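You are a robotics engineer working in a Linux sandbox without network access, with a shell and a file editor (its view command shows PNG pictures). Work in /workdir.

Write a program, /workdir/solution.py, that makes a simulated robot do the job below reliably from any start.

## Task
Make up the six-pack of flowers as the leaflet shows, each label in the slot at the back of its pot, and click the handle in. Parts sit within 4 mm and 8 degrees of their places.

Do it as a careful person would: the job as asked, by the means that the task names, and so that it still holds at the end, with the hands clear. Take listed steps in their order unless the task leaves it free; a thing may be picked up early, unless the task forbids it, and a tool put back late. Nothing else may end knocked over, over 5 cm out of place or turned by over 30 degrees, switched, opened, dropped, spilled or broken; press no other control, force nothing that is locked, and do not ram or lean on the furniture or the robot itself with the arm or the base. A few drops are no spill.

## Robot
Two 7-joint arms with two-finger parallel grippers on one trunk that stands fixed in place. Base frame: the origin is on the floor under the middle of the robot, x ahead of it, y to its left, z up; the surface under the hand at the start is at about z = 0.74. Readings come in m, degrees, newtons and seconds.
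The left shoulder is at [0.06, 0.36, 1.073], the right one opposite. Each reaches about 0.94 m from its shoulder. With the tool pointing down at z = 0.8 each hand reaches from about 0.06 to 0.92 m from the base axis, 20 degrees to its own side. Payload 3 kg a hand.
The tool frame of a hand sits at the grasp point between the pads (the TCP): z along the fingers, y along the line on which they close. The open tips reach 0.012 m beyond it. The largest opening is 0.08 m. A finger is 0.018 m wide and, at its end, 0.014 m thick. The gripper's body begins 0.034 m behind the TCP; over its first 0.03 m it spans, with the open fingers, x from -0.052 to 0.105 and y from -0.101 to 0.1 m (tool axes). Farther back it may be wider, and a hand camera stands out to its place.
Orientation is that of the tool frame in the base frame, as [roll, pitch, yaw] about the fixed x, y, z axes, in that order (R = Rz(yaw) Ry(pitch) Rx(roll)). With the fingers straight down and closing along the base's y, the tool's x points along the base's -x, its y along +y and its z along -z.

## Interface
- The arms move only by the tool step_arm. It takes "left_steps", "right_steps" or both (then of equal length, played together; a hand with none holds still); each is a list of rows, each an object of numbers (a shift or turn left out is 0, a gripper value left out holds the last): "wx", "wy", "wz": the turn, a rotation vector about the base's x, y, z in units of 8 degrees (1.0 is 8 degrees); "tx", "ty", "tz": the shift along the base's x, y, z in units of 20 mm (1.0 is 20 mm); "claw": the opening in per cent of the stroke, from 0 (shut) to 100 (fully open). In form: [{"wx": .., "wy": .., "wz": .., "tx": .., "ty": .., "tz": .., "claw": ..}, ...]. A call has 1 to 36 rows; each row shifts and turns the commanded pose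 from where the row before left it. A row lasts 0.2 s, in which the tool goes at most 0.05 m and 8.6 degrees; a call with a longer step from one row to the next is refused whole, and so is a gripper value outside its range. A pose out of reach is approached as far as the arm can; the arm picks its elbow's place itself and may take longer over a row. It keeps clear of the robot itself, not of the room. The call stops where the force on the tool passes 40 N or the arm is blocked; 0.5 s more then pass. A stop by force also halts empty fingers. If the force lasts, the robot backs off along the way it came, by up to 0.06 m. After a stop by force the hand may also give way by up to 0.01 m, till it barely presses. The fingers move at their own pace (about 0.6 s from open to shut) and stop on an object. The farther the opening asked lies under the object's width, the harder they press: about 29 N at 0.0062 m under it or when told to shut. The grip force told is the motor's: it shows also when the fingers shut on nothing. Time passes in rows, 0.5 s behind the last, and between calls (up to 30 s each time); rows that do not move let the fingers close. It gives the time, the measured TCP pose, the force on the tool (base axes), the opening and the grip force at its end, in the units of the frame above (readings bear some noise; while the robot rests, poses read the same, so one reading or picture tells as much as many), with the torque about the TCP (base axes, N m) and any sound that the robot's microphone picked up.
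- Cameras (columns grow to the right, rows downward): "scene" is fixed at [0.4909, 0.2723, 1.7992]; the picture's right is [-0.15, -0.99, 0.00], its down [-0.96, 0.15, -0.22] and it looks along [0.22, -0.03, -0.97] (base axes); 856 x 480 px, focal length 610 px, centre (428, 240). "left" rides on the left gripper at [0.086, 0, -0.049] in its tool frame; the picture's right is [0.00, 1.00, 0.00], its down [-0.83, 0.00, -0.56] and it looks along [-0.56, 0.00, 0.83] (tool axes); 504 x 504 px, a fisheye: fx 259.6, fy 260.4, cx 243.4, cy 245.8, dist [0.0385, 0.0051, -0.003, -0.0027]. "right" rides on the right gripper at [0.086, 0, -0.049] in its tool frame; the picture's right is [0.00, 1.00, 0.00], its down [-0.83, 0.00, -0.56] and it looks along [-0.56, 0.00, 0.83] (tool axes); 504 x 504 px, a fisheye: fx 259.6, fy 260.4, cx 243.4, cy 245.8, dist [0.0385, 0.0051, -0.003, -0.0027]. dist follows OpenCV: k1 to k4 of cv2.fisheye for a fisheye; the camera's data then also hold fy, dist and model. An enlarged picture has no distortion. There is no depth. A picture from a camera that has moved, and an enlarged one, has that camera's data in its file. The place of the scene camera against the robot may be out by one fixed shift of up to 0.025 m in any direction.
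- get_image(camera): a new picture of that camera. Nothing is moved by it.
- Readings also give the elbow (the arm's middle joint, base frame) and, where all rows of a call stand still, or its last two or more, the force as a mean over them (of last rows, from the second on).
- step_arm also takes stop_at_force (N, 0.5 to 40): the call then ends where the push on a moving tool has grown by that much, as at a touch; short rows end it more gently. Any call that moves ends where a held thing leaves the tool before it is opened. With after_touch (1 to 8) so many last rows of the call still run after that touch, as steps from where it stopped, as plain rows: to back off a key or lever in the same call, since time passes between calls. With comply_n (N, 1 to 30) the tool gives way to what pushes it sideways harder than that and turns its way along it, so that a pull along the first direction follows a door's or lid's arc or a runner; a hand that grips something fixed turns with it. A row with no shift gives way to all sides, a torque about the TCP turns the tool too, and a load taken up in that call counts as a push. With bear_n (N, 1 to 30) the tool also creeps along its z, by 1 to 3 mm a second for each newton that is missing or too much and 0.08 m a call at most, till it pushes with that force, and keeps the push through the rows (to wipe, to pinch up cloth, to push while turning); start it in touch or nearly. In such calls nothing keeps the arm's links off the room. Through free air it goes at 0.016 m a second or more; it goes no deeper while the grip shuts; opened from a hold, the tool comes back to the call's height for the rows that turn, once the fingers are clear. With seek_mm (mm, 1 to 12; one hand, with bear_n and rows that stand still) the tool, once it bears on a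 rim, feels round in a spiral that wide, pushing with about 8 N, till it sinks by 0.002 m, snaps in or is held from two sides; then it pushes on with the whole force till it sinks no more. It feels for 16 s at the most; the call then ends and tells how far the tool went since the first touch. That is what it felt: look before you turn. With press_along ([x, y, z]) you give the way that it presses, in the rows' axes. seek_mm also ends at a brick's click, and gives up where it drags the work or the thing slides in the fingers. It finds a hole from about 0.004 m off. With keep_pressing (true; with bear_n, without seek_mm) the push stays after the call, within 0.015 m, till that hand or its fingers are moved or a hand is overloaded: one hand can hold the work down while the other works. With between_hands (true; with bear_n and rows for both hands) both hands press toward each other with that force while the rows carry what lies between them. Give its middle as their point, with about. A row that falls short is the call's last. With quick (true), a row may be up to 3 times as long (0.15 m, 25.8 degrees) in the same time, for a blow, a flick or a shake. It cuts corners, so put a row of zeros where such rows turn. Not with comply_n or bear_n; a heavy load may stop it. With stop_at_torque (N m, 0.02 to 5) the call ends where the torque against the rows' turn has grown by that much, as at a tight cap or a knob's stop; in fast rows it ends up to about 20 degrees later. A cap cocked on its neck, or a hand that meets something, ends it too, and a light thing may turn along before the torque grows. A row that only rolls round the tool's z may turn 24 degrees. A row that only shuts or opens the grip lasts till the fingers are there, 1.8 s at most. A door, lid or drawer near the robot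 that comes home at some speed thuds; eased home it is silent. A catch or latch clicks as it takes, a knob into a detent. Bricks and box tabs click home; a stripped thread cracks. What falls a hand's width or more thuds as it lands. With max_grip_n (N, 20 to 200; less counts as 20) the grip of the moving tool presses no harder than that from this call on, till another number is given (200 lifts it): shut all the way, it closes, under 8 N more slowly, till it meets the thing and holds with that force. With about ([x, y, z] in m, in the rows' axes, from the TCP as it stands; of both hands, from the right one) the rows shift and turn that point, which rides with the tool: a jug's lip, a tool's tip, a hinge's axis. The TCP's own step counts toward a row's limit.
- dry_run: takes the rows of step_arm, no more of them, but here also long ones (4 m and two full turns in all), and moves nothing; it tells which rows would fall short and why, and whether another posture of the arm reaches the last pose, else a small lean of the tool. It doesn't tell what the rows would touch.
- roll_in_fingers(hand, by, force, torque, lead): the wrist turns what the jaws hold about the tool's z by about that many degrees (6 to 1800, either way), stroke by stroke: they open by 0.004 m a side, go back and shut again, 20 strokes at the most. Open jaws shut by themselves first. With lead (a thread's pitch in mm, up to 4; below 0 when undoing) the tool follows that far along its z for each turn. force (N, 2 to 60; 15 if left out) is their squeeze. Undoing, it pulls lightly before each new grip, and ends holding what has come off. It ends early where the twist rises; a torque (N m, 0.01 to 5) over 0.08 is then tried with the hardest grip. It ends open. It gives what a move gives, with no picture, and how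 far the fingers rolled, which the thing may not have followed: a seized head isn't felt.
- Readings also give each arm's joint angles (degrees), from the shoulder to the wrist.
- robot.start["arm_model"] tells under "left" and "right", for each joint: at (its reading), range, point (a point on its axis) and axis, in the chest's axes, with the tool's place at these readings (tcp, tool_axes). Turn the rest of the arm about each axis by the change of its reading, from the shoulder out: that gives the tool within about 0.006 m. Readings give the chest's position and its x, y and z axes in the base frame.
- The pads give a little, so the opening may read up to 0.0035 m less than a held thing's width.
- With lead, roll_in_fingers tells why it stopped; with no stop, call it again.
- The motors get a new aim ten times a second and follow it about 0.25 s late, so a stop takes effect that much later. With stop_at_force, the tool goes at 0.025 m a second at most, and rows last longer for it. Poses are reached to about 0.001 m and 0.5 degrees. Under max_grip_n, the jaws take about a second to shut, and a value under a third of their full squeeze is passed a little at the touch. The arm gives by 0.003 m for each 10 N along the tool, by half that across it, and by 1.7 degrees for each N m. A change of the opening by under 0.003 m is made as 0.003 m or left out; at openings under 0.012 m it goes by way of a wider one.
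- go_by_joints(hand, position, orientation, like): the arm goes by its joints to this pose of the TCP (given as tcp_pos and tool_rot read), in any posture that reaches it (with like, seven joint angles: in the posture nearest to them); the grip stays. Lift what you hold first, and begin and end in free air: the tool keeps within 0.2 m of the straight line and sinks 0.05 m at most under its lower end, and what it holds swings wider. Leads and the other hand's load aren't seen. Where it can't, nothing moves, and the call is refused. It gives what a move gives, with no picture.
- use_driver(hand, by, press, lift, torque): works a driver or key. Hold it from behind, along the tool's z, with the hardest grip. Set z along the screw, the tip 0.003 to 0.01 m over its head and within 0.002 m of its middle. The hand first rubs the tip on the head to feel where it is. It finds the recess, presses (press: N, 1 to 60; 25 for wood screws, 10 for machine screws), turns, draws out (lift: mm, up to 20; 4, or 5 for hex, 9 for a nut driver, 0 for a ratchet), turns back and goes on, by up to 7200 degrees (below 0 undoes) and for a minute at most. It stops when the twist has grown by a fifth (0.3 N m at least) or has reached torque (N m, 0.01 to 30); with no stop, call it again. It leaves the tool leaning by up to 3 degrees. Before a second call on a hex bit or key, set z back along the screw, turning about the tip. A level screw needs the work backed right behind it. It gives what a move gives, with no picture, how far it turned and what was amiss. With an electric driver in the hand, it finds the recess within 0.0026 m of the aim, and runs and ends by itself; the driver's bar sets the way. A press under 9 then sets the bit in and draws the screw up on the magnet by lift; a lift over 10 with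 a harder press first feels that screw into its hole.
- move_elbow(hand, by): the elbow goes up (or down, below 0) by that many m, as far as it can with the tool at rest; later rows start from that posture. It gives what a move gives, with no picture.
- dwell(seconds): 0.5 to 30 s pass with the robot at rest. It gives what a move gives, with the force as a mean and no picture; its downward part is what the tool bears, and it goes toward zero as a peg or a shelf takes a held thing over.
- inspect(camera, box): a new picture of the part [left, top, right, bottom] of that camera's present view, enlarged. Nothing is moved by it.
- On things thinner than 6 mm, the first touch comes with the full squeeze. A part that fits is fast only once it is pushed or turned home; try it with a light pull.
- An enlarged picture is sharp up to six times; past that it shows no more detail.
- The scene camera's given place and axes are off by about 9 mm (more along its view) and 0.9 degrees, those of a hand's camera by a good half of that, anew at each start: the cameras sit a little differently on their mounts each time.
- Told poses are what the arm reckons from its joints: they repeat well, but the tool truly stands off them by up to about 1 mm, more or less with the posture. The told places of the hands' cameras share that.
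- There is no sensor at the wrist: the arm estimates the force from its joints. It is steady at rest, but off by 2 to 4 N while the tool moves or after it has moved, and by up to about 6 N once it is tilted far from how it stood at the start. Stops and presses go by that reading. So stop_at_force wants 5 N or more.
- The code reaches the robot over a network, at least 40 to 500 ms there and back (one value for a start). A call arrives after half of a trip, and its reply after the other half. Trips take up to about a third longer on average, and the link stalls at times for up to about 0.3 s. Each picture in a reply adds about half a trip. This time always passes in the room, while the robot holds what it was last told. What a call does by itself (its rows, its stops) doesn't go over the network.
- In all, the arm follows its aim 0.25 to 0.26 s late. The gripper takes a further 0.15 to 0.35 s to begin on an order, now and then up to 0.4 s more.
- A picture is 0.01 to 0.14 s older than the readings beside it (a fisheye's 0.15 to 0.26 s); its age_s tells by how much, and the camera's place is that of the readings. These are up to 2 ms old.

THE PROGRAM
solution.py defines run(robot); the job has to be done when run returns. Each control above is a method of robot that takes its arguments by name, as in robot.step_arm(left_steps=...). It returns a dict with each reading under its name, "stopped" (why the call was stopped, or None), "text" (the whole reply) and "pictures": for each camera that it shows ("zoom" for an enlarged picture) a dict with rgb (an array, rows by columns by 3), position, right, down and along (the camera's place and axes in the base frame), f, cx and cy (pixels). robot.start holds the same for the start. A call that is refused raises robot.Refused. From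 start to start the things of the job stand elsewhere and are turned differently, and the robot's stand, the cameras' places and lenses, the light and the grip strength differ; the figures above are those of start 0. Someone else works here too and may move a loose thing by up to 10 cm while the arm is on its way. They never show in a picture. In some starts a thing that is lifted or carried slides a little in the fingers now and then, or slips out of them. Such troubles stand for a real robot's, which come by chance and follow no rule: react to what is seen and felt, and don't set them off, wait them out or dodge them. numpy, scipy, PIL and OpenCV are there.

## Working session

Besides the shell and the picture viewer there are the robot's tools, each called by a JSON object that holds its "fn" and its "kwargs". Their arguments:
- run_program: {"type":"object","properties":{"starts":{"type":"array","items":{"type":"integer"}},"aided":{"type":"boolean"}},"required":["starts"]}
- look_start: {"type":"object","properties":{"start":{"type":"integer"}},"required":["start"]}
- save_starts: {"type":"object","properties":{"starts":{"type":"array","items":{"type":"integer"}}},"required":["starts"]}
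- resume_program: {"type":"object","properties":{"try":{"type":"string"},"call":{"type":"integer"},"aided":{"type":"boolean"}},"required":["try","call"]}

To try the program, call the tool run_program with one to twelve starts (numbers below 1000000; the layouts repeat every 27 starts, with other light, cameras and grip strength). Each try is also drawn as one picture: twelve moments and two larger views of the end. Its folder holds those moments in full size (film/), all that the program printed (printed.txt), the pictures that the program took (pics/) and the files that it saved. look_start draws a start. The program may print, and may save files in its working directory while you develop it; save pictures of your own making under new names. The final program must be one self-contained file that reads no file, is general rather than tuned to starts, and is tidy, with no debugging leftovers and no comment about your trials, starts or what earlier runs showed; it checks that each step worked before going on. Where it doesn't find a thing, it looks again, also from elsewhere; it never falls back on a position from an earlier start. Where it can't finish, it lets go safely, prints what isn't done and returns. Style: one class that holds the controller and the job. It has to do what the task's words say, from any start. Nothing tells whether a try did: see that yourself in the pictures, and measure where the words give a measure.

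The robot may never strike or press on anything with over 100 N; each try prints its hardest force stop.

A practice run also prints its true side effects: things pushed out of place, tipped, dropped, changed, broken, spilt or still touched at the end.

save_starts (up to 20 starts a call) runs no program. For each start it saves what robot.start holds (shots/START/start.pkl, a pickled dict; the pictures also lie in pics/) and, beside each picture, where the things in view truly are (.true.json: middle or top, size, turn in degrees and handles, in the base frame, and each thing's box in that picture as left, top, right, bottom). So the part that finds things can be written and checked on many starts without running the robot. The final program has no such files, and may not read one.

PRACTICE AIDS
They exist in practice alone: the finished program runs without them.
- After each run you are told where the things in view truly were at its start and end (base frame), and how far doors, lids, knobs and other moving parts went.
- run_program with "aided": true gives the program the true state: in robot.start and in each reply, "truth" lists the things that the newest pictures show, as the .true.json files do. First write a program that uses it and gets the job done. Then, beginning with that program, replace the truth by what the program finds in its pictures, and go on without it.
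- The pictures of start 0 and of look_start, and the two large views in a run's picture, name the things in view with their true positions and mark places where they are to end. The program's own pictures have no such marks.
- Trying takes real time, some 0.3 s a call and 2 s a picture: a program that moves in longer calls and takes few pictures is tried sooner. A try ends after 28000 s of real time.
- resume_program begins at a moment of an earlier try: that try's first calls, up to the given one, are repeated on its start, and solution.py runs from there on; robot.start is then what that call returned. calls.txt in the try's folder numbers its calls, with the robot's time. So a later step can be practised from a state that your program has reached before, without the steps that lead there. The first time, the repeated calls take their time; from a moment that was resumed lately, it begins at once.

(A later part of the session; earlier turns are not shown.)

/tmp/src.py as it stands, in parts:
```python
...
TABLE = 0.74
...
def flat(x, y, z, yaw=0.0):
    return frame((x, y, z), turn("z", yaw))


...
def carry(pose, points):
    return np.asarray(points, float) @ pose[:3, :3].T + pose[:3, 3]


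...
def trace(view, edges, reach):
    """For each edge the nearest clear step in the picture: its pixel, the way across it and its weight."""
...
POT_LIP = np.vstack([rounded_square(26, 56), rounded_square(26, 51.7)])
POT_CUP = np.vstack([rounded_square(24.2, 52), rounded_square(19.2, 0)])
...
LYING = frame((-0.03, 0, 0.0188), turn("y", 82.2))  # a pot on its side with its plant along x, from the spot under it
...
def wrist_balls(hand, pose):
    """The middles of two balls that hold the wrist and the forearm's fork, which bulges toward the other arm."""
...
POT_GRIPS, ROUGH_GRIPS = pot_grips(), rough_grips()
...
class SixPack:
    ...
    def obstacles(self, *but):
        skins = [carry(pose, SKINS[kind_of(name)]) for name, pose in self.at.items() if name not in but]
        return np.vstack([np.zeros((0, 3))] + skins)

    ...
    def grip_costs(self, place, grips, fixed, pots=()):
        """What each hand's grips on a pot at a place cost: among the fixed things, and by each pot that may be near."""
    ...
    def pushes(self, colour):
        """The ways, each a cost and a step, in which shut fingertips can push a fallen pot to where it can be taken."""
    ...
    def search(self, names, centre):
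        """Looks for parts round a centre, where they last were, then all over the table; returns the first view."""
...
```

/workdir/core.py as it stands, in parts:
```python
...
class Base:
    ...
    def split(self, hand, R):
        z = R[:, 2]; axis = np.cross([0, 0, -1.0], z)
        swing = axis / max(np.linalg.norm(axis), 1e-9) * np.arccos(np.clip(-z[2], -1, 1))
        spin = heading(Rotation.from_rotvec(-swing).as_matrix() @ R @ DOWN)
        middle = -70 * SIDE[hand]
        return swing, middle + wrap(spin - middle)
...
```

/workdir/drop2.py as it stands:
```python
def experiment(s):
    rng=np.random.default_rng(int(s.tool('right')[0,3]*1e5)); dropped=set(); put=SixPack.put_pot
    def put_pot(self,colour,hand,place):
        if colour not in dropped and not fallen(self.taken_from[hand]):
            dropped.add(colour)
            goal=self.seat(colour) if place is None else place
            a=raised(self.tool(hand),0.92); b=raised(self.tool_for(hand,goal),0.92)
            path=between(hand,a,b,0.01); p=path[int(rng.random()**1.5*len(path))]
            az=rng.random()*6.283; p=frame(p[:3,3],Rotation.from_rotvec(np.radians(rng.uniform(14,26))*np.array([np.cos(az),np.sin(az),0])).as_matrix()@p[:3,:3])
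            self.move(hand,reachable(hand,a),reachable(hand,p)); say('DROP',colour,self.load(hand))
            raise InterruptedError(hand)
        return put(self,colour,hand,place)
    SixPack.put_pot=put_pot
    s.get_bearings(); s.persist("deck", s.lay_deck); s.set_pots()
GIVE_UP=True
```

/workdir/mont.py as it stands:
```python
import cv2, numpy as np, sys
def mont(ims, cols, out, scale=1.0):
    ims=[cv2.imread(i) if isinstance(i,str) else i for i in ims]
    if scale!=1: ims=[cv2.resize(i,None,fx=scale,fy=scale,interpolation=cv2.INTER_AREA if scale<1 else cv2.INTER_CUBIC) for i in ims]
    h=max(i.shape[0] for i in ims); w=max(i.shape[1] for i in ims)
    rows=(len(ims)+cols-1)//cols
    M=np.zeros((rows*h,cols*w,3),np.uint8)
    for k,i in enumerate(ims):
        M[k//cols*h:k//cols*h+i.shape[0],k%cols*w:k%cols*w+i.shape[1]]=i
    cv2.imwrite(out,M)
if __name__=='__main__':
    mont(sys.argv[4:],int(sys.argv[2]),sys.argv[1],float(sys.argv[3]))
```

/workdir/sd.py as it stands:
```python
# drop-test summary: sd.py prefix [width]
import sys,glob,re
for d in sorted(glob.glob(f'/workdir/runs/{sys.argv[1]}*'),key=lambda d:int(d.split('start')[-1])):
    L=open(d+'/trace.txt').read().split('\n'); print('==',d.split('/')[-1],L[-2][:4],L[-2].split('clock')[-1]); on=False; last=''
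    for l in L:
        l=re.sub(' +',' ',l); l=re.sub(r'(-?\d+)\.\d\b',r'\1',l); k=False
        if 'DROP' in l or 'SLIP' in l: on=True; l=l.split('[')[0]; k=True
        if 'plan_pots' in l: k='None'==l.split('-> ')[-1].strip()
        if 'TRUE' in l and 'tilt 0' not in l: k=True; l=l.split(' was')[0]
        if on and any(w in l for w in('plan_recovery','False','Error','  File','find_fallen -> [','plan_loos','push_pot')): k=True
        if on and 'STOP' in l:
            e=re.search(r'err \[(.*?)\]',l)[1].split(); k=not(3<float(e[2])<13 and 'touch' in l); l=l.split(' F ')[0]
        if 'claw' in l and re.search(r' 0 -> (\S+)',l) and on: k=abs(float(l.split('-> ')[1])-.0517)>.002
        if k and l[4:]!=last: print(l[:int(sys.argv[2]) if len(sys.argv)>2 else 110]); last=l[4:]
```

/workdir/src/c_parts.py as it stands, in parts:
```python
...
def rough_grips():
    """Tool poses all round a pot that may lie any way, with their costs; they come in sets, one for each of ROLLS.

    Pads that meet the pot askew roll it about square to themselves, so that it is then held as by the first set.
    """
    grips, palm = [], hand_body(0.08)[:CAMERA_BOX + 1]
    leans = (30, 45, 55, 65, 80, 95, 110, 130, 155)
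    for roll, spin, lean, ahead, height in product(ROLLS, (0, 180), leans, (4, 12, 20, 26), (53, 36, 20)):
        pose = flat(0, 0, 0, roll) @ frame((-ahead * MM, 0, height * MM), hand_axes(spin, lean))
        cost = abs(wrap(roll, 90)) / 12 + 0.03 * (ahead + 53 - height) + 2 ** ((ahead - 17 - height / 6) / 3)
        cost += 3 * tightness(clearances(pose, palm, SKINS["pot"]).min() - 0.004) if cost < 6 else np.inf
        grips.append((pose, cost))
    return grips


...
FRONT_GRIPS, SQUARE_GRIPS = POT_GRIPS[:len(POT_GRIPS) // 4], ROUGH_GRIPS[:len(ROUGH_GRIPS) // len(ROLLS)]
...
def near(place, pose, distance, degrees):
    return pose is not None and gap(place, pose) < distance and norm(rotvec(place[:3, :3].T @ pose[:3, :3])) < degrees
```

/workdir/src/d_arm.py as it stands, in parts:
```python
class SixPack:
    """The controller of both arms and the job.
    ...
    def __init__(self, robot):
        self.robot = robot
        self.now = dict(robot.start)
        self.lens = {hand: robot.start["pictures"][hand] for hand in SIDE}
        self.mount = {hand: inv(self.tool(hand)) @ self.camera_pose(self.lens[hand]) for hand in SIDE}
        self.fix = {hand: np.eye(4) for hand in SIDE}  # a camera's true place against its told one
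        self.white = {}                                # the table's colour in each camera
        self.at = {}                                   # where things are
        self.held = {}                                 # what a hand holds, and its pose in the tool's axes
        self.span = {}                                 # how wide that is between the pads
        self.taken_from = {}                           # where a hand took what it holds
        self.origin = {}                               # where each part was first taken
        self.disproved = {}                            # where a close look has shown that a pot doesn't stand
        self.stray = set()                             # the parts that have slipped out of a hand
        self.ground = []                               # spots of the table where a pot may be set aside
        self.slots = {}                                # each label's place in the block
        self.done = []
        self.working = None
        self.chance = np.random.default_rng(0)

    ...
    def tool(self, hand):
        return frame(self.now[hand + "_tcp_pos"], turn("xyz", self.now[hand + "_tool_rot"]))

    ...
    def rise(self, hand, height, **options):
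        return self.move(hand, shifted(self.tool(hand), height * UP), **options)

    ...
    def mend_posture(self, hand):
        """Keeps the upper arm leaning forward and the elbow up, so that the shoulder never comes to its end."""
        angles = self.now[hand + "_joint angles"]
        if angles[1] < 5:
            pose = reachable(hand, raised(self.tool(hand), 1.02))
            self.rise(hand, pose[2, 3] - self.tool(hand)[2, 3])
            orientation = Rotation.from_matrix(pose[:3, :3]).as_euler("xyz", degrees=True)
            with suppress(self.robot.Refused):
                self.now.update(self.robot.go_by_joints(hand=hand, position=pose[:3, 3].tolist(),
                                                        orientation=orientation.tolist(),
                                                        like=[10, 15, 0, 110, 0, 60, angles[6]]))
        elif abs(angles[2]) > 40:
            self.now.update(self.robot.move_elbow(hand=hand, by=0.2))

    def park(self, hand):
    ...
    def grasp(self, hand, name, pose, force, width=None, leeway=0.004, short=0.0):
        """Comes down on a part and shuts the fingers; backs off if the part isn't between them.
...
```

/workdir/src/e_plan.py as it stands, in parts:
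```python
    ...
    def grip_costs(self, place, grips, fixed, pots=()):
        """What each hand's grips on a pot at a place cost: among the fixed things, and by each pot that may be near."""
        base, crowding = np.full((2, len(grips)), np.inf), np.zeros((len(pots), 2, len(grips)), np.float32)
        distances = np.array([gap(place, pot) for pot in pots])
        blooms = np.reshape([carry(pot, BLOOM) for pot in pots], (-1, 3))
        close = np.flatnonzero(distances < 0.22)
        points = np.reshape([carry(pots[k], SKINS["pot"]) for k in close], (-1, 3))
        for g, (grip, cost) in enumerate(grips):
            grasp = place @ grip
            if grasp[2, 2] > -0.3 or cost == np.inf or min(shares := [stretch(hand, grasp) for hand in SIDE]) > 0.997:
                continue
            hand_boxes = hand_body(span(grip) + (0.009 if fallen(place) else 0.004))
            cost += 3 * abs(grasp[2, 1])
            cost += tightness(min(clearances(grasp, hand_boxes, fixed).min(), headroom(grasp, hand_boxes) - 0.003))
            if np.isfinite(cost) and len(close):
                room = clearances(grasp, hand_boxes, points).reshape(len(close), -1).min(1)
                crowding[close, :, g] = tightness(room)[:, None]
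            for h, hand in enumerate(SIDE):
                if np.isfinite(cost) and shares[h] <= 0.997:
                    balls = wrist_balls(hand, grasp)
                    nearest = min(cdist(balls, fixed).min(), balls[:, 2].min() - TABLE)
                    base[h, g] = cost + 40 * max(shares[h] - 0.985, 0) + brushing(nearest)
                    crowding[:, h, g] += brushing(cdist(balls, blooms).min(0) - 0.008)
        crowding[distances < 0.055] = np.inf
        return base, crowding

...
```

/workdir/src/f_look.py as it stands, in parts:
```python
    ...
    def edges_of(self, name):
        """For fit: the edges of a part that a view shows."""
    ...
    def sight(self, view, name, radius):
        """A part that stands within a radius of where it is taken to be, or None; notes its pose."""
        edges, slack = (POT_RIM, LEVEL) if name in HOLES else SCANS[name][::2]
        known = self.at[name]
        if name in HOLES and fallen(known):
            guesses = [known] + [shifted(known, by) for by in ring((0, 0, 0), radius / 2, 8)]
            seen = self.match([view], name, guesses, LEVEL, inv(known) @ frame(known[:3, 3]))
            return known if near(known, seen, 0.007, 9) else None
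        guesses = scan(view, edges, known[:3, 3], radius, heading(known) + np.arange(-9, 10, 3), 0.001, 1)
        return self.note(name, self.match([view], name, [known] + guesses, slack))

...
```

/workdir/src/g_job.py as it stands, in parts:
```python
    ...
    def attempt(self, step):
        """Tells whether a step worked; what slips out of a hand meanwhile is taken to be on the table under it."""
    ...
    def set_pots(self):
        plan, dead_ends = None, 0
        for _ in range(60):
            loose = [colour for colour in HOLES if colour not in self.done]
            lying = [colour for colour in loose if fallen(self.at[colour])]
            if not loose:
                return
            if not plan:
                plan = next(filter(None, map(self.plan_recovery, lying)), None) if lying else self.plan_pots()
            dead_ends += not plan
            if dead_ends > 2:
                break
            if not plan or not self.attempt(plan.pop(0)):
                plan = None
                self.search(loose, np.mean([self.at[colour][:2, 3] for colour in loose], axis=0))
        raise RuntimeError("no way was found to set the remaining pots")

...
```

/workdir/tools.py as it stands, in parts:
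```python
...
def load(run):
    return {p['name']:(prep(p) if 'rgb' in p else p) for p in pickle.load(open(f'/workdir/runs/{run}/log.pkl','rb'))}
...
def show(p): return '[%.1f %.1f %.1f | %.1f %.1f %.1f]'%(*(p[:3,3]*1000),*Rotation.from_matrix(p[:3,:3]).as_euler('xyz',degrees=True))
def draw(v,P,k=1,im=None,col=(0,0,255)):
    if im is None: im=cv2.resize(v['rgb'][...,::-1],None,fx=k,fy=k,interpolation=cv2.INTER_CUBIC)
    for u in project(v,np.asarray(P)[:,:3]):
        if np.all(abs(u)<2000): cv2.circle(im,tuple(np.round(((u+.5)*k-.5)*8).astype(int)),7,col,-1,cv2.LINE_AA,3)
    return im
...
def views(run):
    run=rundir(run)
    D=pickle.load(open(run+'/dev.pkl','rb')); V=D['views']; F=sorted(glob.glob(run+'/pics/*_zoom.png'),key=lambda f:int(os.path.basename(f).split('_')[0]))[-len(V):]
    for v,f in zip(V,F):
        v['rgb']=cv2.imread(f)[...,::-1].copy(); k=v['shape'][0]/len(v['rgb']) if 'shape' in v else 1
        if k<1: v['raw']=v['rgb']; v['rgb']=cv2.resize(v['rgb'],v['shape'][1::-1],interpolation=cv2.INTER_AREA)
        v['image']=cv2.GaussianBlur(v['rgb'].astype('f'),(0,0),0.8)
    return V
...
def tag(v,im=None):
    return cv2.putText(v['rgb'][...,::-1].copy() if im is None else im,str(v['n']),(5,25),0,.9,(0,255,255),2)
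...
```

```bash
cd /workdir && python3 sd.py 049 110
```

```text
== 049_start106 800   3877
 63 DROP purple 
 67 TRUE purple flower [0.791, 0.161, 0.796] 13 tilt 83
 73 plan_recovery purple -> ((purple left [785 408 740|0 0 0]))
 88 plan_loosening -> None
112 DROP orange 
116 TRUE orange flower [0.826, -0.144, 0.773] -50 tilt 54
122 plan_recovery orange -> ((orange right [635 208 740|0 0 -6]))
126 < take_pot False
134 plan_recovery orange -> ((orange right [635 208 740|0 0 -6]))
138 < take_pot False
146 plan_recovery orange -> ((orange right [635 208 740|0 0 -6]))
150 < take_pot False
158 plan_recovery orange -> ((orange right [635 208 740|0 0 -6]))
162 < take_pot False
170 plan_recovery orange -> ((orange right [635 208 740|0 0 -6]))
174 < take_pot False
182 plan_recovery orange -> ((orange right [635 208 740|0 0 -6]))
186 < take_pot False
194 plan_recovery orange -> ((orange right [635 208 740|0 0 -6]))
198 < take_pot False
206 plan_recovery orange -> ((orange right [635 208 740|0 0 -6]))
210 < take_pot False
218 plan_recovery orange -> ((orange right [635 208 740|0 0 -6]))
222 < take_pot False
230 plan_recovery orange -> ((orange right [635 208 740|0 0 -6]))
234 < take_pot False
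243 plan_recovery orange -> ((orange right [635 208 740|0 0 -6]))
247 < take_pot False
255 plan_recovery orange -> ((orange right [635 208 740|0 0 -6]))
259 < take_pot False
267 plan_recovery orange -> ((orange right [635 208 740|0 0 -6]))
271 < take_pot False
279 plan_recovery orange -> ((orange right [635 208 740|0 0 -6]))
283 < take_pot False
291 plan_recovery orange -> ((orange right [635 208 740|0 0 -6]))
295 < take_pot False
303 plan_recovery orange -> ((orange right [635 208 740|0 0 -6]))
307 < take_pot False
315 plan_recovery orange -> ((orange right [635 208 740|0 0 -6]))
319 < take_pot False
327 plan_recovery orange -> ((orange right [635 208 740|0 0 -6]))
331 < take_pot False
339 plan_recovery orange -> ((orange right [635 208 740|0 0 -6]))
343 < take_pot False
351 plan_recovery orange -> ((orange right [635 208 740|0 0 -6]))
355 < take_pot False
363 plan_recovery orange -> ((orange right [635 208 740|0 0 -6]))
367 < take_pot False
375 plan_recovery orange -> ((orange right [635 208 740|0 0 -6]))
379 < take_pot False
387 plan_recovery orange -> ((orange right [635 208 740|0 0 -6]))
391 < take_pot False
399 plan_recovery orange -> ((orange right [635 208 740|0 0 -6]))
403 < take_pot False
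412 plan_recovery orange -> ((orange right [635 208 740|0 0 -6]))
416 < take_pot False
425 plan_recovery orange -> ((orange right [635 208 740|0 0 -6]))
429 < take_pot False
437 plan_recovery orange -> ((orange right [635 208 740|0 0 -6]))
441 < take_pot False
449 plan_recovery orange -> ((orange right [635 208 740|0 0 -6]))
453 < take_pot False
461 plan_recovery orange -> ((orange right [635 208 740|0 0 -6]))
465 < take_pot False
473 plan_recovery orange -> ((orange right [635 208 740|0 0 -6]))
477 < take_pot False
486 plan_recovery orange -> ((orange right [635 208 740|0 0 -6]))
490 < take_pot False
498 plan_recovery orange -> ((orange right [635 208 740|0 0 -6]))
502 < take_pot False
510 plan_recovery orange -> ((orange right [635 208 740|0 0 -6]))
514 < take_pot False
522 plan_recovery orange -> ((orange right [635 208 740|0 0 -6]))
526 < take_pot False
534 plan_recovery orange -> ((orange right [635 208 740|0 0 -6]))
538 < take_pot False
546 plan_recovery orange -> ((orange right [635 208 740|0 0 -6]))
550 < take_pot False
558 plan_recovery orange -> ((orange right [635 208 740|0 0 -6]))
562 < take_pot False
570 plan_recovery orange -> ((orange right [635 208 740|0 0 -6]))
574 < take_pot False
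582 plan_recovery orange -> ((orange right [635 208 740|0 0 -6]))
586 < take_pot False
594 plan_recovery orange -> ((orange right [635 208 740|0 0 -6]))
598 < take_pot False
606 plan_recovery orange -> ((orange right [635 208 740|0 0 -6]))
610 < take_pot False
618 plan_recovery orange -> ((orange right [635 208 740|0 0 -6]))
622 < take_pot False
630 plan_recovery orange -> ((orange right [635 208 740|0 0 -6]))
634 < take_pot False
642 plan_recovery orange -> ((orange right [635 208 740|0 0 -6]))
646 < take_pot False
654 plan_recovery orange -> ((orange right [635 208 740|0 0 -6]))
658 < take_pot False
667 plan_recovery orange -> ((orange right [635 208 740|0 0 -6]))
671 < take_pot False
679 plan_recovery orange -> ((orange right [635 208 740|0 0 -6]))
683 < take_pot False
691 plan_recovery orange -> ((orange right [635 208 740|0 0 -6]))
695 < take_pot False
703 plan_recovery orange -> ((orange right [635 208 740|0 0 -6]))
707 < take_pot False
715 plan_recovery orange -> ((orange right [635 208 740|0 0 -6]))
719 < take_pot False
727 plan_recovery orange -> ((orange right [635 208 740|0 0 -6]))
731 < take_pot False
739 plan_recovery orange -> ((orange right [635 208 740|0 0 -6]))
743 < take_pot False
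751 plan_recovery orange -> ((orange right [635 208 740|0 0 -6]))
755 < take_pot False
763 plan_recovery orange -> ((orange right [635 208 740|0 0 -6]))
767 < take_pot False
775 plan_recovery orange -> ((orange right [635 208 740|0 0 -6]))
779 < take_pot False
787 plan_recovery orange -> ((orange right [635 208 740|0 0 -6]))
791 < take_pot False
799 Error RuntimeError('no way was found to set the remaining pots')
== 049_start107 381   1210
 63 DROP yellow 
 67 TRUE yellow flower [0.774, -0.196, 0.763] 34 tilt 83
 73 plan_recovery yellow -> ((yellow right [634 136 740|0 0 -9]))
 79 claw right 0 -> 0.0545
 87 < put_pot False
 92 plan_loosening -> None
115 DROP orange 
118 TRUE orange flower [0.692, -0.213, 0.763] -83 tilt 83
124 plan_recovery orange -> ((orange right [634 136 740|0 0 -9]))
139 plan_loosening -> None
148 DROP purple 
152 TRUE purple flower [0.745, 0.111, 0.804] 12 tilt 9
161 plan_recovery purple -> ((purple right [604 216 740|0 0 -6]))
176 plan_loosening -> None
203 DROP red 
206 TRUE red flower [0.91, -0.023, 0.763] 8 tilt 83
217 plan_recovery red -> ((pink left [604 216 740|0 0 -6]))
224 DROP pink 
229 TRUE pink flower [0.735, -0.157, 0.763] -110 tilt 83
246 plan_recovery red -> ((red right [814 -23 740|0 0 -12]))
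256 TRUE pink flower [0.816, -0.024, 0.828] 78 tilt 1
261 plan_recovery pink -> ((red right [604 216 740|0 0 -6]))
264 < take_pot False
277 plan_recovery red -> ((pink right [604 216 740|0 0 -6]))
292 plan_recovery red -> ((white right [754 -183 740|0 0 -17]))
299 DROP white 
303 TRUE white flower [0.757, -0.209, 0.763] 79 tilt 83
321 plan_recovery red -> None
321 plan_recovery white -> ((white right [844 -143 740|0 0 -15]))
336 plan_recovery red -> ((white right [754 -183 740|0 0 -17]))
356 plan_recovery red -> None
380 Error RuntimeError('no way was found to set the remaining pots')
== 049_start108 132   399.6
 58 DROP yellow 
 62 TRUE yellow flower [0.721, 0.066, 0.767] 49 tilt 73
 68 plan_recovery yellow -> ((yellow right [634 269 740|0 0 -4]))
 82 plan_loosening -> None
109 DROP orange 
112 TRUE orange flower [0.04, -0.52, 0.023] 83 tilt 83
131 Error RuntimeError('not found: orange')
== 049_start109 680   1928
 33 SLIP 
 36 TRUE pot deck [0.71, 0.355, 0.775] 0 tilt 15
 50 claw left 0 -> 0.0248
 68 plan_loosening -> None
 75 DROP purple 
 79 TRUE purple flower [0.717, -0.02, 0.763] 52 tilt 83
 85 plan_recovery purple -> ((purple right [786 57 740|0 0 -10]))
 99 plan_loosening -> None
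102 < take_pot False
105 plan_loosening -> ((purple left [816 377 740|0 0 0]))
108 < take_pot False
127 plan_loosening -> None
135 DROP yellow 
139 TRUE yellow flower [0.713, -0.292, 0.763] -96 tilt 83
145 plan_recovery yellow -> ((yellow right [846 -262 740|0 0 -18]))
160 plan_loosening -> None
200 DROP pink 
206 TRUE pink flower [0.76, 0.006, 0.763] -52 tilt 83
213 plan_recovery pink -> ((pink right [634 -274 758|0 82 157]))
226 TRUE pink flower [0.609, -0.264, 0.763] -112 tilt 83
226 plan_recovery pink -> ((pink left [816 337 740|0 0 -0]))
241 plan_loosening -> None
279 DROP red 
282 TRUE red flower [0.887, -0.161, 0.763] 56 tilt 83
291 plan_recovery red -> ((right [865 -105 782|-175 -19 -0] [897 -184 782|-175 -19 -0]))
291 > push_pot right [865 -105 782|-175 -19 -0] [897 -184 782|-175 -19 -0]
296 < push_pot False
298 TRUE red flower [0.909, -0.227, 0.763] 83 tilt 83
307 plan_recovery red -> ((right [910 -171 782|-172 -39 -2] [910 -251 782|-172 -39 -2]))
307 > push_pot right [910 -171 782|-172 -39 -2] [910 -251 782|-172 -39 -2]
312 < push_pot False
314 TRUE red flower [0.922, -0.298, 0.763] 97 tilt 83
323 plan_recovery red -> ((right [940 -339 782|-154 -32 -37] [914 -274 782|-154 -32 -37]))
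323 > push_pot right [940 -339 782|-154 -32 -37] [914 -274 782|-154 -32 -37]
328 < push_pot False
330 TRUE red flower [0.901, -0.231, 0.763] 106 tilt 83
340 plan_recovery red -> ((right [902 -280 782|-172 18 -148] [902 -205 782|-172 18 -148]))
340 > push_pot right [902 -280 782|-172 18 -148] [902 -205 782|-172 18 -148]
345 < push_pot False
347 TRUE red flower [0.891, -0.159, 0.763] 106 tilt 83
356 plan_recovery red -> ((right [929 -194 795|166 -38 34] [902 -129 795|166 -38 34]))
356 > push_pot right [929 -194 795|166 -38 34] [902 -129 795|166 -38 34]
361 < push_pot False
363 TRUE red flower [0.862, -0.116, 0.763] 138 tilt 83
372 plan_recovery red -> ((red right [634 -274 758|0 82 157]))
386 TRUE red flower [0.609, -0.263, 0.763] -113 tilt 83
386 plan_recovery red -> ((red left [606 -262 740|0 0 -22]))
402 plan_loosening -> None
404 < take_pot False
410 plan_loosening -> None
447 DROP orange 
450 TRUE orange flower [0.824, 0.034, 0.763] 10 tilt 83
459 plan_recovery orange -> ((orange right [794 -91 758|-0 82 105]))
466 claw right 0 -> 0.0542
474 TRUE orange flower [0.785, -0.064, 0.763] 104 tilt 83
474 plan_recovery orange -> ((orange left [816 -22 740|0 0 -12]))
490 plan_loosening -> None
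493 TRUE red label [0.58, -0.089, 0.78] 10 tilt 11
493 TRUE yellow label [0.64, -0.134, 0.78] 11 tilt 11
493 TRUE purple label [0.622, -0.033, 0.78] 10 tilt 11
493 TRUE white label [0.595, -0.15, 0.78] 9 tilt 11
493 TRUE orange label [0.575, -0.041, 0.78] 9 tilt 11
493 TRUE pink label [0.632, -0.087, 0.78] 10 tilt 11
507 < take_pot False
509 plan_loosening -> None
545 DROP white 
549 TRUE white flower [0.757, -0.105, 0.763] 117 tilt 83
555 plan_recovery white -> ((white right [806 -0 758|-0 82 -133]))
563 SLIP 
566 TRUE white flower [0.657, -0.021, 0.776] 103 tilt 114
572 plan_recovery white -> ((white right [807 -81 758|0 82 -135]))
586 TRUE white flower [0.789, -0.101, 0.763] 135 tilt 83
586 plan_recovery white -> ((white right [846 -102 740|0 0 -14]))
600 plan_loosening -> None
618 < take_pot False
621 plan_loosening -> None
628 SLIP 
631 TRUE white flower [0.764, -0.134, 0.763] -93 tilt 83
637 plan_recovery white -> ((white right [846 -102 740|0 0 -14]))
651 plan_loosening -> None
```

```bash
cd /workdir && f(){ awk -v a=$2 -v b=$3 '$1>=a && $1<=b' runs/$1/trace.txt | sed -E 's/ +/ /g; s/([0-9]{2,})\.[0-9]\b/\1/g' | cut -c1-170; }; f 049_start106 112 138; echo; f 049_start108 100 113; echo;  f 049_start109 466 495; python3 - <<'E'
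from tools import *
V=views('049:106'); W=[v for v in V if 117<=v['call']<=126]
P=W[-1]['at']['orange']; print(show(P))
mont([tag(v,draw(v,carry(P,np.vstack([POT_LIP,POT_CUP])))) for v in W],4,'v/a.png',0.8)
E
```

```text
112 DROP orange [761 -111 868|-17 -10 -2.4]
113 TEXT heard: thud
113 claw left 0.07 -> 0.0696
113 > search (yellow red pink orange white)
116 TRUE white flower [0.858, -0.197, 0.768] 42 tilt 0 was [0.837, -0.172, 0.768]
116 TRUE orange flower [0.826, -0.144, 0.773] -50 tilt 54 was [0.75, -0.116, 0.768]
122 match_tumbled any pot 0.58 -> [810 -126 756|-54 -0.5 -139]
122 find_fallen 0.2576 -> [810 -126 756|-54 -0.5 -139]
122 < search v39
122 plan_recovery orange -> ((orange right [635 208 740|0.0 0.0 -6.7]))
122 > take_pot orange right [635 208 740|0.0 0.0 -6.7]
124 match v43 orange [809 -126 756|-54 -0.5 -138] 0.90
126 match v44 orange None 0.00
126 < take_pot False
126 > search (yellow red pink orange white)
134 match_tumbled any pot 0.58 -> [810 -126 756|-1.2 54 -51]
134 find_fallen 0.2576 -> [810 -126 756|-1.2 54 -51]
134 < search v45
134 plan_recovery orange -> ((orange right [635 208 740|0.0 0.0 -6.7]))
134 > take_pot orange right [635 208 740|0.0 0.0 -6.7]
136 match v49 orange [809 -126 756|-1.2 54 -49] 0.90
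138 match v50 orange None 0.00
138 < take_pot False
138 > search (yellow red pink orange white)

101 TRUE yellow flower [0.787, 0.222, 0.773] -12 tilt 0 was [0.789, 0.22, 0.833]
101 match v35 yellow [787 222 745|0.0 0.0 -11] 0.81
101 < put_pot True
101 > take_pot orange right [664 -250 740|0.0 0.0 -21]
104 match v36 orange [737 -98 740|-0.0 0.0 -0.3] 0.75
104 match v36 orange slot [753 -98 791|-0.0 0.0 -0.4] 1.00
106 match v37 orange [737 -98 740|-0.0 -0.0 -0.3] 0.79
108 claw right 0 -> 0.0517
108 < take_pot True
109 DROP orange [688 -204 867|-18 3.0 -13]
110 TEXT heard: thud
110 claw right 0.07 -> 0.0697
110 > search (purple red pink orange white)
111 TEXT heard: thud, thud
112 TRUE orange flower [0.04, -0.52, 0.023] 83 tilt 83 was [0.738, -0.099, 0.768]
112 find_fallen 0.2576 -> None

466 claw right 0 -> 0.0542
467 < take_pot True
467 > put_pot orange right [794 -91 758|-0.0 82 105]
471 move right STOP [781 -42 792|-179 -28 105] err [ 0.6 -0.1 10] F [-2.3 -0.3 1.4] w 0.0522 20 (right hand): touch; the commanded pose now 
472 claw right 0.0582 -> 0.0581
474 TRUE orange flower [0.785, -0.064, 0.763] 104 tilt 83 was [0.824, 0.034, 0.763]
474 match v149 orange [792 -90 758|-0.0 82 104] 0.95
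474 < put_pot True
474 plan_recovery orange -> ((orange left [816 -22 740|0.0 0.0 -12]))
474 > take_pot orange left [816 -22 740|0.0 0.0 -12]
478 match v150 orange [790 -91 758|-0.0 82 103] 0.81
480 match v151 orange [795 -89 758|-0.0 82 110] 0.59
482 claw left 0 -> 0.0522
483 < take_pot True
483 > put_pot orange left [816 -22 740|0.0 0.0 -12]
485 HELD orange true-believed(tool) [ 2.6 0.1 -0.4] tilt 2 believed 0.5 w 0.0522
485 match v152 orange [818 -22 801|-0.4 -0.3 -12] 0.54
487 move left STOP [805 -20 791|-179 -64 -12] err [ 0.4 -0.5 9.1] F [-0.3 2.5 4.6] w 0.0522 19 (left hand): touch; the commanded pose now l
488 claw left 0.0582 -> 0.0581
490 TRUE orange flower [0.816, -0.023, 0.768] -12 tilt 0 was [0.818, -0.023, 0.83]
490 match v153 orange [816 -21 740|-0.0 -0.0 -12] 0.78
490 < put_pot True
490 plan_loosening -> None
490 plan_pots -> ((orange left None) (pink left None) (white left None))
490 > take_pot orange left None
491 move_elbow left [56, 70, -37, 83, 17, -22, -152]
493 TRUE red label [0.58, -0.089, 0.78] 10 tilt 11 was [0.576, -0.051, 0.78]
493 TRUE yellow label [0.64, -0.134, 0.78] 11 tilt 11 was [0.631, -0.102, 0.78]
493 TRUE purple label [0.622, -0.033, 0.78] 10 tilt 11 was [0.623, 0.008, 0.78]
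493 TRUE white label [0.595, -0.15, 0.78] 9 tilt 11 was [0.583, -0.105, 0.78]
493 TRUE orange label [0.575, -0.041, 0.78] 9 tilt 11 was [0.575, 0.005, 0.78]
493 TRUE pink label [0.632, -0.087, 0.78] 10 tilt 11 was [0.627, -0.047, 0.78]
493 match v154 orange [816 -21 740|0.0 0.0 -12] 0.78
493 match v154 orange slot [832 -24 791|-0.0 -0.0 -12] 1.00
495 match v155 orange [816 -22 740|-0.0 -0.0 -12] 0.83
[810.2 -126.3 756.7 | -54.2 -0.5 -139.9]
```

View /workdir/v/a.png

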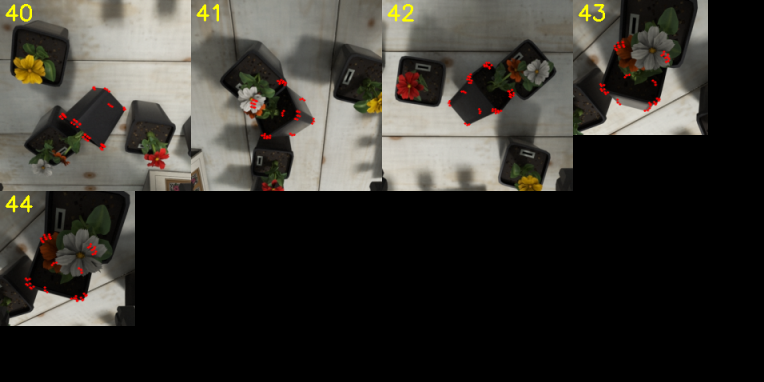

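```bash
cd /workdir && cat > f.sh <<'E'
#!/bin/sh
awk -v a=$2 -v b=$3 '$1>=a && $1<=b' /workdir/runs/$1/trace.txt | sed -E 's/ +/ /g; s/([0-9]{2,})\.[0-9]\b/\1/g' | cut -c1-${4:-150}
E
chmod +x f.sh; ./f.sh 049_start109 402 410; ./f.sh 049_start109 504 509;  ./f.sh 049_start109 615 621; python3 - <<'E'
from tools import *
V=views('049:109')
for v in V:
    for t in v['truth'] or []:
        if t['name']=='pink label' and 440<v['call']<500: print(v['call'],t['centre'],t.get('tilt'))
for v in V:
    if 476<v['call']<496: print(v['call'],v['hand'],show(v['tool']),v['joints'], wrist_balls('left',v['tool']).round(3).tolist())
E
./f.sh 049_start107 203 280 | grep -v "match v"
```

```text
402 TRUE red flower [0.607, -0.264, 0.768] 67 tilt 0 was [0.605, -0.262, 0.828]
402 match v127 red [606 -263 740|-0.0 0.0 -22] 0.73
402 < put_pot True
402 plan_loosening -> None
402 plan_pots -> ((red left None) (orange right [726 -62 740|0.0 0.0 -15]) (pink left None) (orange left None) (white left None))
402 > take_pot red left None
404 match v128 red [606 -262 740|-0.0 0.0 -22] 0.68
404 match v128 red slot None 0.10
404 match v128 red slot [613 -247 791|0.0 0.0 67] 1.00
404 < take_pot False
404 > search (red pink orange white)
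407 find_fallen 0.2576 -> None
410 < search v129
410 plan_loosening -> None
410 plan_pots -> ((red left [726 17 740|0.0 0.0 -12]) (red left None) (orange right [726 -62 740|0.0 0.0 -15]) (pink left None) (orange left None) (wh
410 > take_pot red left [726 17 740|0.0 0.0 -12]
505 TRUE orange flower [0.671, 0.211, 0.773] 8 tilt 0 was [0.671, 0.211, 0.833]
505 match v158 orange [671 212 745|-0.0 0.0 8.2] 0.77
505 < put_pot True
505 > take_pot pink left None
507 match v159 pink [816 336 740|-0.0 -0.0 -1.2] 0.64
507 match v159 pink slot None 0.23
507 match v159 pink slot [816 353 791|0.0 0.0 88] 0.94
507 < take_pot False
507 > search (pink white)
509 < search v160
509 plan_loosening -> None
509 plan_pots -> ((pink left [756 17 740|0.0 0.0 -12]) (pink left None) (white left None))
509 > take_pot pink left [756 17 740|0.0 0.0 -12]
615 TRUE white flower [0.816, -0.063, 0.768] -104 tilt 0 was [0.816, -0.063, 0.828]
615 match v192 white [816 -62 740|0.0 -0.0 -14] 0.78
615 < put_pot True
615 > take_pot white left None
618 match v193 white [815 -62 740|0.0 -0.0 -14] 0.67
618 match v193 white slot None 0.18
618 match v193 white slot None 0.24
618 match v193 white slot [812 -77 791|-0.0 0.0 -104] 0.73
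618 < take_pot False
618 > search (white)
621 < search v194
621 plan_loosening -> None
621 plan_pots -> ((white right [756 -62 740|0.0 0.0 -104]) (white left None))
621 > take_pot white right [756 -62 740|0.0 0.0 -104]
442 [0.627, -0.047, 0.78] 2
444 [0.627, -0.047, 0.78] 2
450 [0.627, -0.047, 0.78] 2
452 [0.627, -0.047, 0.78] 2
454 [0.627, -0.047, 0.78] 2
456 [0.627, -0.047, 0.78] 2
459 [0.627, -0.047, 0.78] 2
462 [0.627, -0.047, 0.78] 2
464 [0.627, -0.047, 0.78] 2
474 [0.627, -0.047, 0.78] 2
478 [0.627, -0.047, 0.78] 2
480 [0.627, -0.047, 0.78] 2
485 [0.627, -0.047, 0.78] 2
490 [0.627, -0.047, 0.78] 2
493 [0.632, -0.087, 0.78] 11
495 [0.632, -0.087, 0.78] 11
499 [0.632, -0.087, 0.78] 11
478 left [778.4 -36.0 848.2 | 180.0 17.2 105.8] [18.1, 62.9, 15.2, 57.8, -0.5, 48.9, -50.1] [[0.679, 0.048, 1.032], [0.655, -0.021, 1.05]]
480 left [779.3 -38.8 813.6 | 179.9 17.2 105.8] [18.8, 67.6, 14.9, 54.4, -0.8, 47.6, -50.4] [[0.679, 0.045, 0.997], [0.655, -0.024, 1.016]]
485 left [806.5 -20.2 851.8 | 178.9 -64.8 -11.1] [63.2, 86.7, -71.2, 75.6, -32.4, -22.7, -73.7] [[0.659, 0.088, 0.982], [0.641, 0.133, 0.925]]
490 left [793.3 -20.4 861.0 | -179.8 -64.6 -12.7] [66.3, 85.8, -72.4, 80.3, -32.7, -24.7, -73.8] [[0.646, 0.089, 0.992], [0.628, 0.133, 0.934]]
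493 left [791.6 -16.7 864.5 | 180.0 -29.9 -11.7] [40.1, 55.0, -16.1, 77.6, 6.4, 20.5, -163.2] [[0.636, 0.062, 1.007], [0.59, 0.006, 0.987]]
495 left [796.7 -17.4 830.5 | 180.0 -30.0 -12.2] [38.7, 59.7, -14.8, 74.1, 5.9, 19.0, -163.1] [[0.641, 0.063, 0.972], [0.595, 0.007, 0.953]]
203 DROP red [842 -68 876|12 -15 5.5]
204 TEXT heard: thud
204 claw right 0.07 -> 0.0696
204 > search (red pink orange white)
206 TRUE red flower [0.91, -0.023, 0.763] 8 tilt 83 was [0.847, -0.073, 0.768]
206 TRUE pink flower [0.824, 0.026, 0.768] 55 tilt 0 was [0.824, 0.007, 0.768]
206 find_fallen 0.2576 -> None
214 find_fallen 0.2016 -> [881 -26 758|0.0 82 8.8]
214 find_fallen 0.2016 -> None
217 < search v67
217 plan_recovery red -> ((pink left [604 216 740|0.0 0.0 -6.7]))
217 > take_pot pink left [604 216 740|0.0 0.0 -6.7]
223 claw left 0 -> 0.0517
223 < take_pot True
224 DROP pink [792 18 871|14 31 77]
225 TEXT heard: thud
225 claw left 0.07 -> 0.0697
225 > search (red pink orange white)
226 move_elbow left [3.2, 50, 22, 75, 19, 39, -186]
229 TRUE pink flower [0.735, -0.157, 0.763] -110 tilt 83 was [0.824, 0.026, 0.768]
235 find_fallen 0.2576 -> [760 -164 758|-0.0 82 161]
235 find_fallen 0.2576 -> None
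243 find_fallen 0.2016 -> [881 -26 758|0.0 82 8.6]
243 find_fallen 0.2016 -> None
246 < search v75
246 plan_recovery red -> ((red right [814 -23 740|0.0 0.0 -12]))
246 > take_pot red right [814 -23 740|0.0 0.0 -12]
253 claw right 0 -> 0.0517
254 < take_pot True
254 > put_pot red right [814 -23 740|0.0 0.0 -12]
256 HELD red true-believed(tool) [-19 20 111] tilt 83 believed 0.3 w 0.0517
256 TRUE pink flower [0.816, -0.024, 0.828] 78 tilt 1 was [0.735, -0.157, 0.763]
258 move right SHORT [798 -15 795|178 47 167] err [1.6 3.7 9.4] F [ 1. -1.8 1.4] w 0.0517 
259 claw right 0.058 -> 0.0577
260 move right SHORT [781 -16 856|179 47 167] err [-3.1 -0.1 -8. ] F [ 0.9 -2.9 3.5] w 0.0577 
261 TRUE pink flower [0.821, -0.024, 0.768] 76 tilt 0 was [0.816, -0.024, 0.828]
261 < put_pot True
261 plan_recovery pink -> ((red right [604 216 740|0.0 0.0 -6.7]))
261 > take_pot red right [604 216 740|0.0 0.0 -6.7]
262 move_elbow right [40, 52, -18, 82, -58, 20, 97]
264 < take_pot False
264 > search (red pink orange white)
266 find_fallen 0.2576 -> None
274 find_fallen 0.2016 -> [881 -26 758|0.0 82 8.7]
274 find_fallen 0.2016 -> None
277 < search v89
277 plan_recovery red -> ((pink right [604 216 740|0.0 0.0 -6.7]))
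277 > take_pot pink right [604 216 740|0.0 0.0 -6.7]
```

```bash
cd /workdir && cat > t48.py <<'E'
import glob,re,numpy as np
for d in sorted(glob.glob('runs/0*')):
    try: L=open(d+'/trace.txt').read().split('\n')
    except: continue
    for i,l in enumerate(L):
        if ' SLIP ' in l:
            p=[x for x in L[:i] if re.search(r'> (put_pot|lay_deck|set_label|fit_handle|take_pot)',x)][-1].split()
            if 'pot' not in p[2]: print(d[5:],p[2:4]); continue
            q=list(map(float,re.split(r'[ |]',re.search(r'\[(.*?)\]',l)[1])))
            t=next((x for x in L[i:i+14] if 'TRUE %s flower'%p[3] in x),None); ff=next((x for x in L[i:i+20] if 'find_fallen' in x and '[' in x),'')
            if t: 
                c=eval(re.search(r'\[.*?\]',t)[0]); o=np.array(c[:2])*1000-q[:2]
                print(d[5:],p[3],p[4],np.round(q).astype(int).tolist(),'off',o.round(),t.split(']')[1].split('was')[0])
            else: print(d[5:],p[3],p[4],np.round(q).astype(int).tolist(),ff.split('->')[-1])
E
python3 t48.py
```

```text
029_start66 pink left [854, 54, 897, 180, -30, -10] off [-75. -24.]  -33 tilt 83 
030_start66 pink left [854, 54, 898, -180, -30, -10] off [-83. -10.]  12 tilt 83 
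031_start66 white right [831, -28, 855, -180, -50, -12] off [-71.  57.]  96 tilt 83 
032_start70 purple left [751, 36, 919, -180, -30, -8] off [  1. -19.]  -4 tilt 0 
032_start70 yellow left [788, -32, 878, -180, -30, -13] 
032_start70 yellow left [772, 35, 920, 180, -30, -16] off [  10. -125.]  -16 tilt 83 
032_start70 orange left [773, 211, 920, -180, -30, -11] off [ 25. -81.]  122 tilt 114 
032_start73 yellow left [731, 64, 940, 180, -30, -11] off [  1. -97.]  -28 tilt 83 
032_start79 red left [825, -42, 920, 180, -35, -8] off [ 70. -27.]  70 tilt 83 Traceback (most recent call last):
  File "/workdir/t48.py", line 7, in <module>
    p=[x for x in L[:i] if re.search(r'> (put_pot|lay_deck|set_label|fit_handle|take_pot)',x)][-1].split()
      ~~~~~~~~~~~~~~~~~~~~~~~~~~~~~~~~~~~~~~~~~~~~~~~~~~~~~~~~~~~~~~~~~~~~~~~~~~~~~~~~~~~~~~~~^^^^
IndexError: list index out of range
```

```bash
cd /workdir && sed -i "s/p=\[x for x in L\[:i\] if/p=[x for x in ['0 > lay_deck x']+L[:i] if/" t48.py && python3 t48.py | tail -n +10
```

```text
033_start70 ['lay_deck', 'x']
034_start1 yellow right [695, -243, 921, 177, -8, -112] off [-66.  -0.]  -20 tilt 83 
035_start70 purple left [761, 10, 883, 180, -30, -4] 
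035_start70 orange left [667, 221, 865, -180, -25, -20] off [24. -7.]  -20 tilt 42 
036_start82 pink left [827, 100, 897, -180, -25, -9] off [-17. -13.]  23 tilt 0 
036_start83 pink left [867, 0, 909, 180, -35, -4] 
036_start83 ['set_label', 'white']
036_start84 ['lay_deck']
036_start84 orange left [649, 136, 919, 180, -30, -9] off [-71. -70.]  81 tilt 83 
036_start85 red right [797, -48, 920, -180, -29, 5] off [15. 33.]  -21 tilt 43 
036_start88 yellow left [718, -188, 916, -180, -25, -16] off [  4. -56.]  -15 tilt 83 
043_start84 yellow left [687, -178, 920, 180, -25, -22] off [-13. -72.]  -26 tilt 83 
043_start84 white right [791, -109, 855, 180, -30, -15] off [-17.  12.]  -13 tilt 83 
043_start84 ['set_label', 'pink']
045_start91 ['lay_deck']
045_start91 white right [856, -103, 920, 180, -29, 1] off [-68. -35.]  -39 tilt 83 
046_start99 red right [831, -85, 910, -180, -30, -3]  [842.7 -76.5 755.6|0.2 49.6 -91.7]
047_start102 white right [866, -271, 919, 180, -30, -18] off [ 62. -21.]  -16 tilt 83 
047_start105 ['set_label', 'red']
048_start102 orange left [747, -68, 903, 180, -25, -1] off [ -4. -39.]  6 tilt 83 
048_start102 white left [779, -75, 904, 180, -30, -14] off [ 68. -17.]  -14 tilt 83 
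048_start102 ['fit_handle']
049_start109 ['lay_deck']
049_start109 white right [775, -66, 920, 180, 0, -49] off [-118.   45.]  103 tilt 114 
049_start109 white right [805, -61, 915, -180, -30, -14] off [-41. -73.]  -93 tilt 83 
```

```bash
cd /workdir && cat > t49.py <<'E'
from tools import *
import tools
D=pickle.load(open('runs/049_start107/dev.pkl','rb')); st=D['state']
s=SixPack.__new__(SixPack); s.__dict__.update(st); s.tried=np.zeros((0,4,4))
for c in ('pink','orange','white'): del s.at[c]
def feas(p):
    s.at['red']=p; fixed=s.obstacles('red')
    g=s.grip_costs(p,ROUGH_GRIPS,fixed)[0].min()
    if np.isfinite(g): return 'g'
    return 'p' if s.pushes('red') else '.'
for yaw in (0,30,-30,70):
    print('yaw',yaw)
    for x in (0.94,0.93,0.92,0.91,0.90,0.89,0.88,0.87):
        print(x,' '.join(feas(flat(x,y,TABLE,yaw)@LYING) for y in (0.04,0,-0.04,-0.08,-0.12,-0.16)))
E
time python3 t49.py > /tmp/m0.txt; pr -4 -t -w 100 /tmp/m0.txt
```

```text
yaw 0			 yaw 30			  yaw -30		   yaw 70
0.94 . . . . . g	 0.94 . . . . . g	  0.94 . . . . . g	   0.94 . . . . . .
0.93 . . . . g g	 0.93 . . . . g g	  0.93 . . . . . g	   0.93 . . . . . g
0.92 . . . g g g	 0.92 . . . g g g	  0.92 . . . . g g	   0.92 . . . . g g
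0.91 . . g g g g	 0.91 . . g g g g	  0.91 g . . g g g	   0.91 . . . g g g
0.9 . . g g g g		 0.9 . . g g g g	  0.9 g . g g g g	   0.9 . . g g g g
0.89 g g g g g g	 0.89 p g g g g g	  0.89 g g g g g g	   0.89 . . g g g g
0.88 g g g g g g	 0.88 p g g g g g	  0.88 g g g g g g	   0.88 g g g g g g
0.87 g g g g g g	 0.87 g g g g g g	  0.87 g g g g g g	   0.87 g g g g g g
real	1m17.564s
user	1m17.493s
sys	0m0.216s
```

```bash
cd /workdir && cp -r src src_old7 && python3 - <<'E'
def rep(p,a,b):
    s=open(p).read(); assert s.count(a)==1,(p,a,s.count(a)); open(p,'w').write(s.replace(a,b))
rep('src/d_arm.py','''        self.stray = set() ''','''        self.misses = []                               # the tool's poses where taking a fallen pot has just failed
        self.stray = set() ''')
rep('src/d_arm.py','''        elif abs(angles[2]) > 40:
''','''        elif abs(angles[2]) > 40:
            self.rise(hand, max(0.94 - self.tool(hand)[2, 3], 0))
''')
rep('src/e_plan.py','''            cost += 3 * abs(grasp[2, 1])
''','''            cost += 3 * abs(grasp[2, 1]) + 4 * sum(near(grasp, miss, 0.1, 20) for miss in self.misses)
''')
rep('src/f_look.py','''            return known if near(known, seen, 0.007, 9) else None
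''','''            out_of_sight = not len(self.edges_of(name)(view, known))
            return known if out_of_sight or near(known, seen, 0.007, 9) else None
''')
rep('src/g_job.py','''            if not plan or not self.attempt(plan.pop(0)):
                plan = None
''','''            worked = plan and self.attempt(plan.pop(0))
            self.misses = self.misses + [self.tool(self.working)] if lying and not worked else []
            if not worked:
                plan = None
''')
rep('src/c_parts.py','(53, 36, 20)):','(53, 36, 20, 4)):')
E
python3 lint.py; sed -i 's/s.tried=np.zeros((0,4,4))/s.misses=[]/' t49.py; python3 t49.py > /tmp/m1.txt; pr -4 -t -w 100 /tmp/m1.txt
cat > drop3.py <<'E'
exec(open('/dev/null').read())
E
cp drop2.py drop3.py; cat >> drop3.py <<'E'
for _G in (ROUGH_GRIPS,SQUARE_GRIPS):
    _G[:]=[(g,c+(3 if g[2,3]>0.01 else 0)) for g,c in _G]
_pr=SixPack.plan_recovery
E
python3 - <<'E'
s=open('/workdir/drop3.py').read()
s=s.replace('''for _G in (ROUGH_GRIPS,SQUARE_GRIPS):
    _G[:]=[(g,c+(3 if g[2,3]>0.01 else 0)) for g,c in _G]
_pr=SixPack.plan_recovery
''','''_R0=list(ROUGH_GRIPS); _pr=SixPack.plan_recovery; _seen=set()
def _plan(self,colour):
    ROUGH_GRIPS[:]=_R0 if colour in _seen else [(g,c+(9 if g[2,3]>0.01 else 0)) for g,c in _R0]
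    _seen.add(colour); return _pr(self,colour)
SixPack.plan_recovery=_plan
''')
open('/workdir/drop3.py','w').write(s)
E
./mk.sh drop3.py
```

```text
unused ['run'] []
no method set()
1855 lines; triple blanks 0
yaw 0			 yaw 30			  yaw -30		   yaw 70
0.94 . . . . g g	 0.94 . . . . g g	  0.94 . . . . . g	   0.94 . . . . . .
0.93 . . . g g g	 0.93 . . . g g g	  0.93 . . . . g g	   0.93 . . . . . g
0.92 g . g g g g	 0.92 . . g g g g	  0.92 g . . g g g	   0.92 . . . . g g
0.91 g . g g g g	 0.91 . g g g g g	  0.91 g g . g g g	   0.91 . . . g g g
0.9 g g g g g g		 0.9 . g g g g g	  0.9 g g g g g g	   0.9 . . g g g g
0.89 g g g g g g	 0.89 g g g g g g	  0.89 g g g g g g	   0.89 . . g g g g
0.88 g g g g g g	 0.88 g g g g g g	  0.88 g g g g g g	   0.88 g g g g g g
0.87 g g g g g g	 0.87 g g g g g g	  0.87 g g g g g g	   0.87 g g g g g g
```

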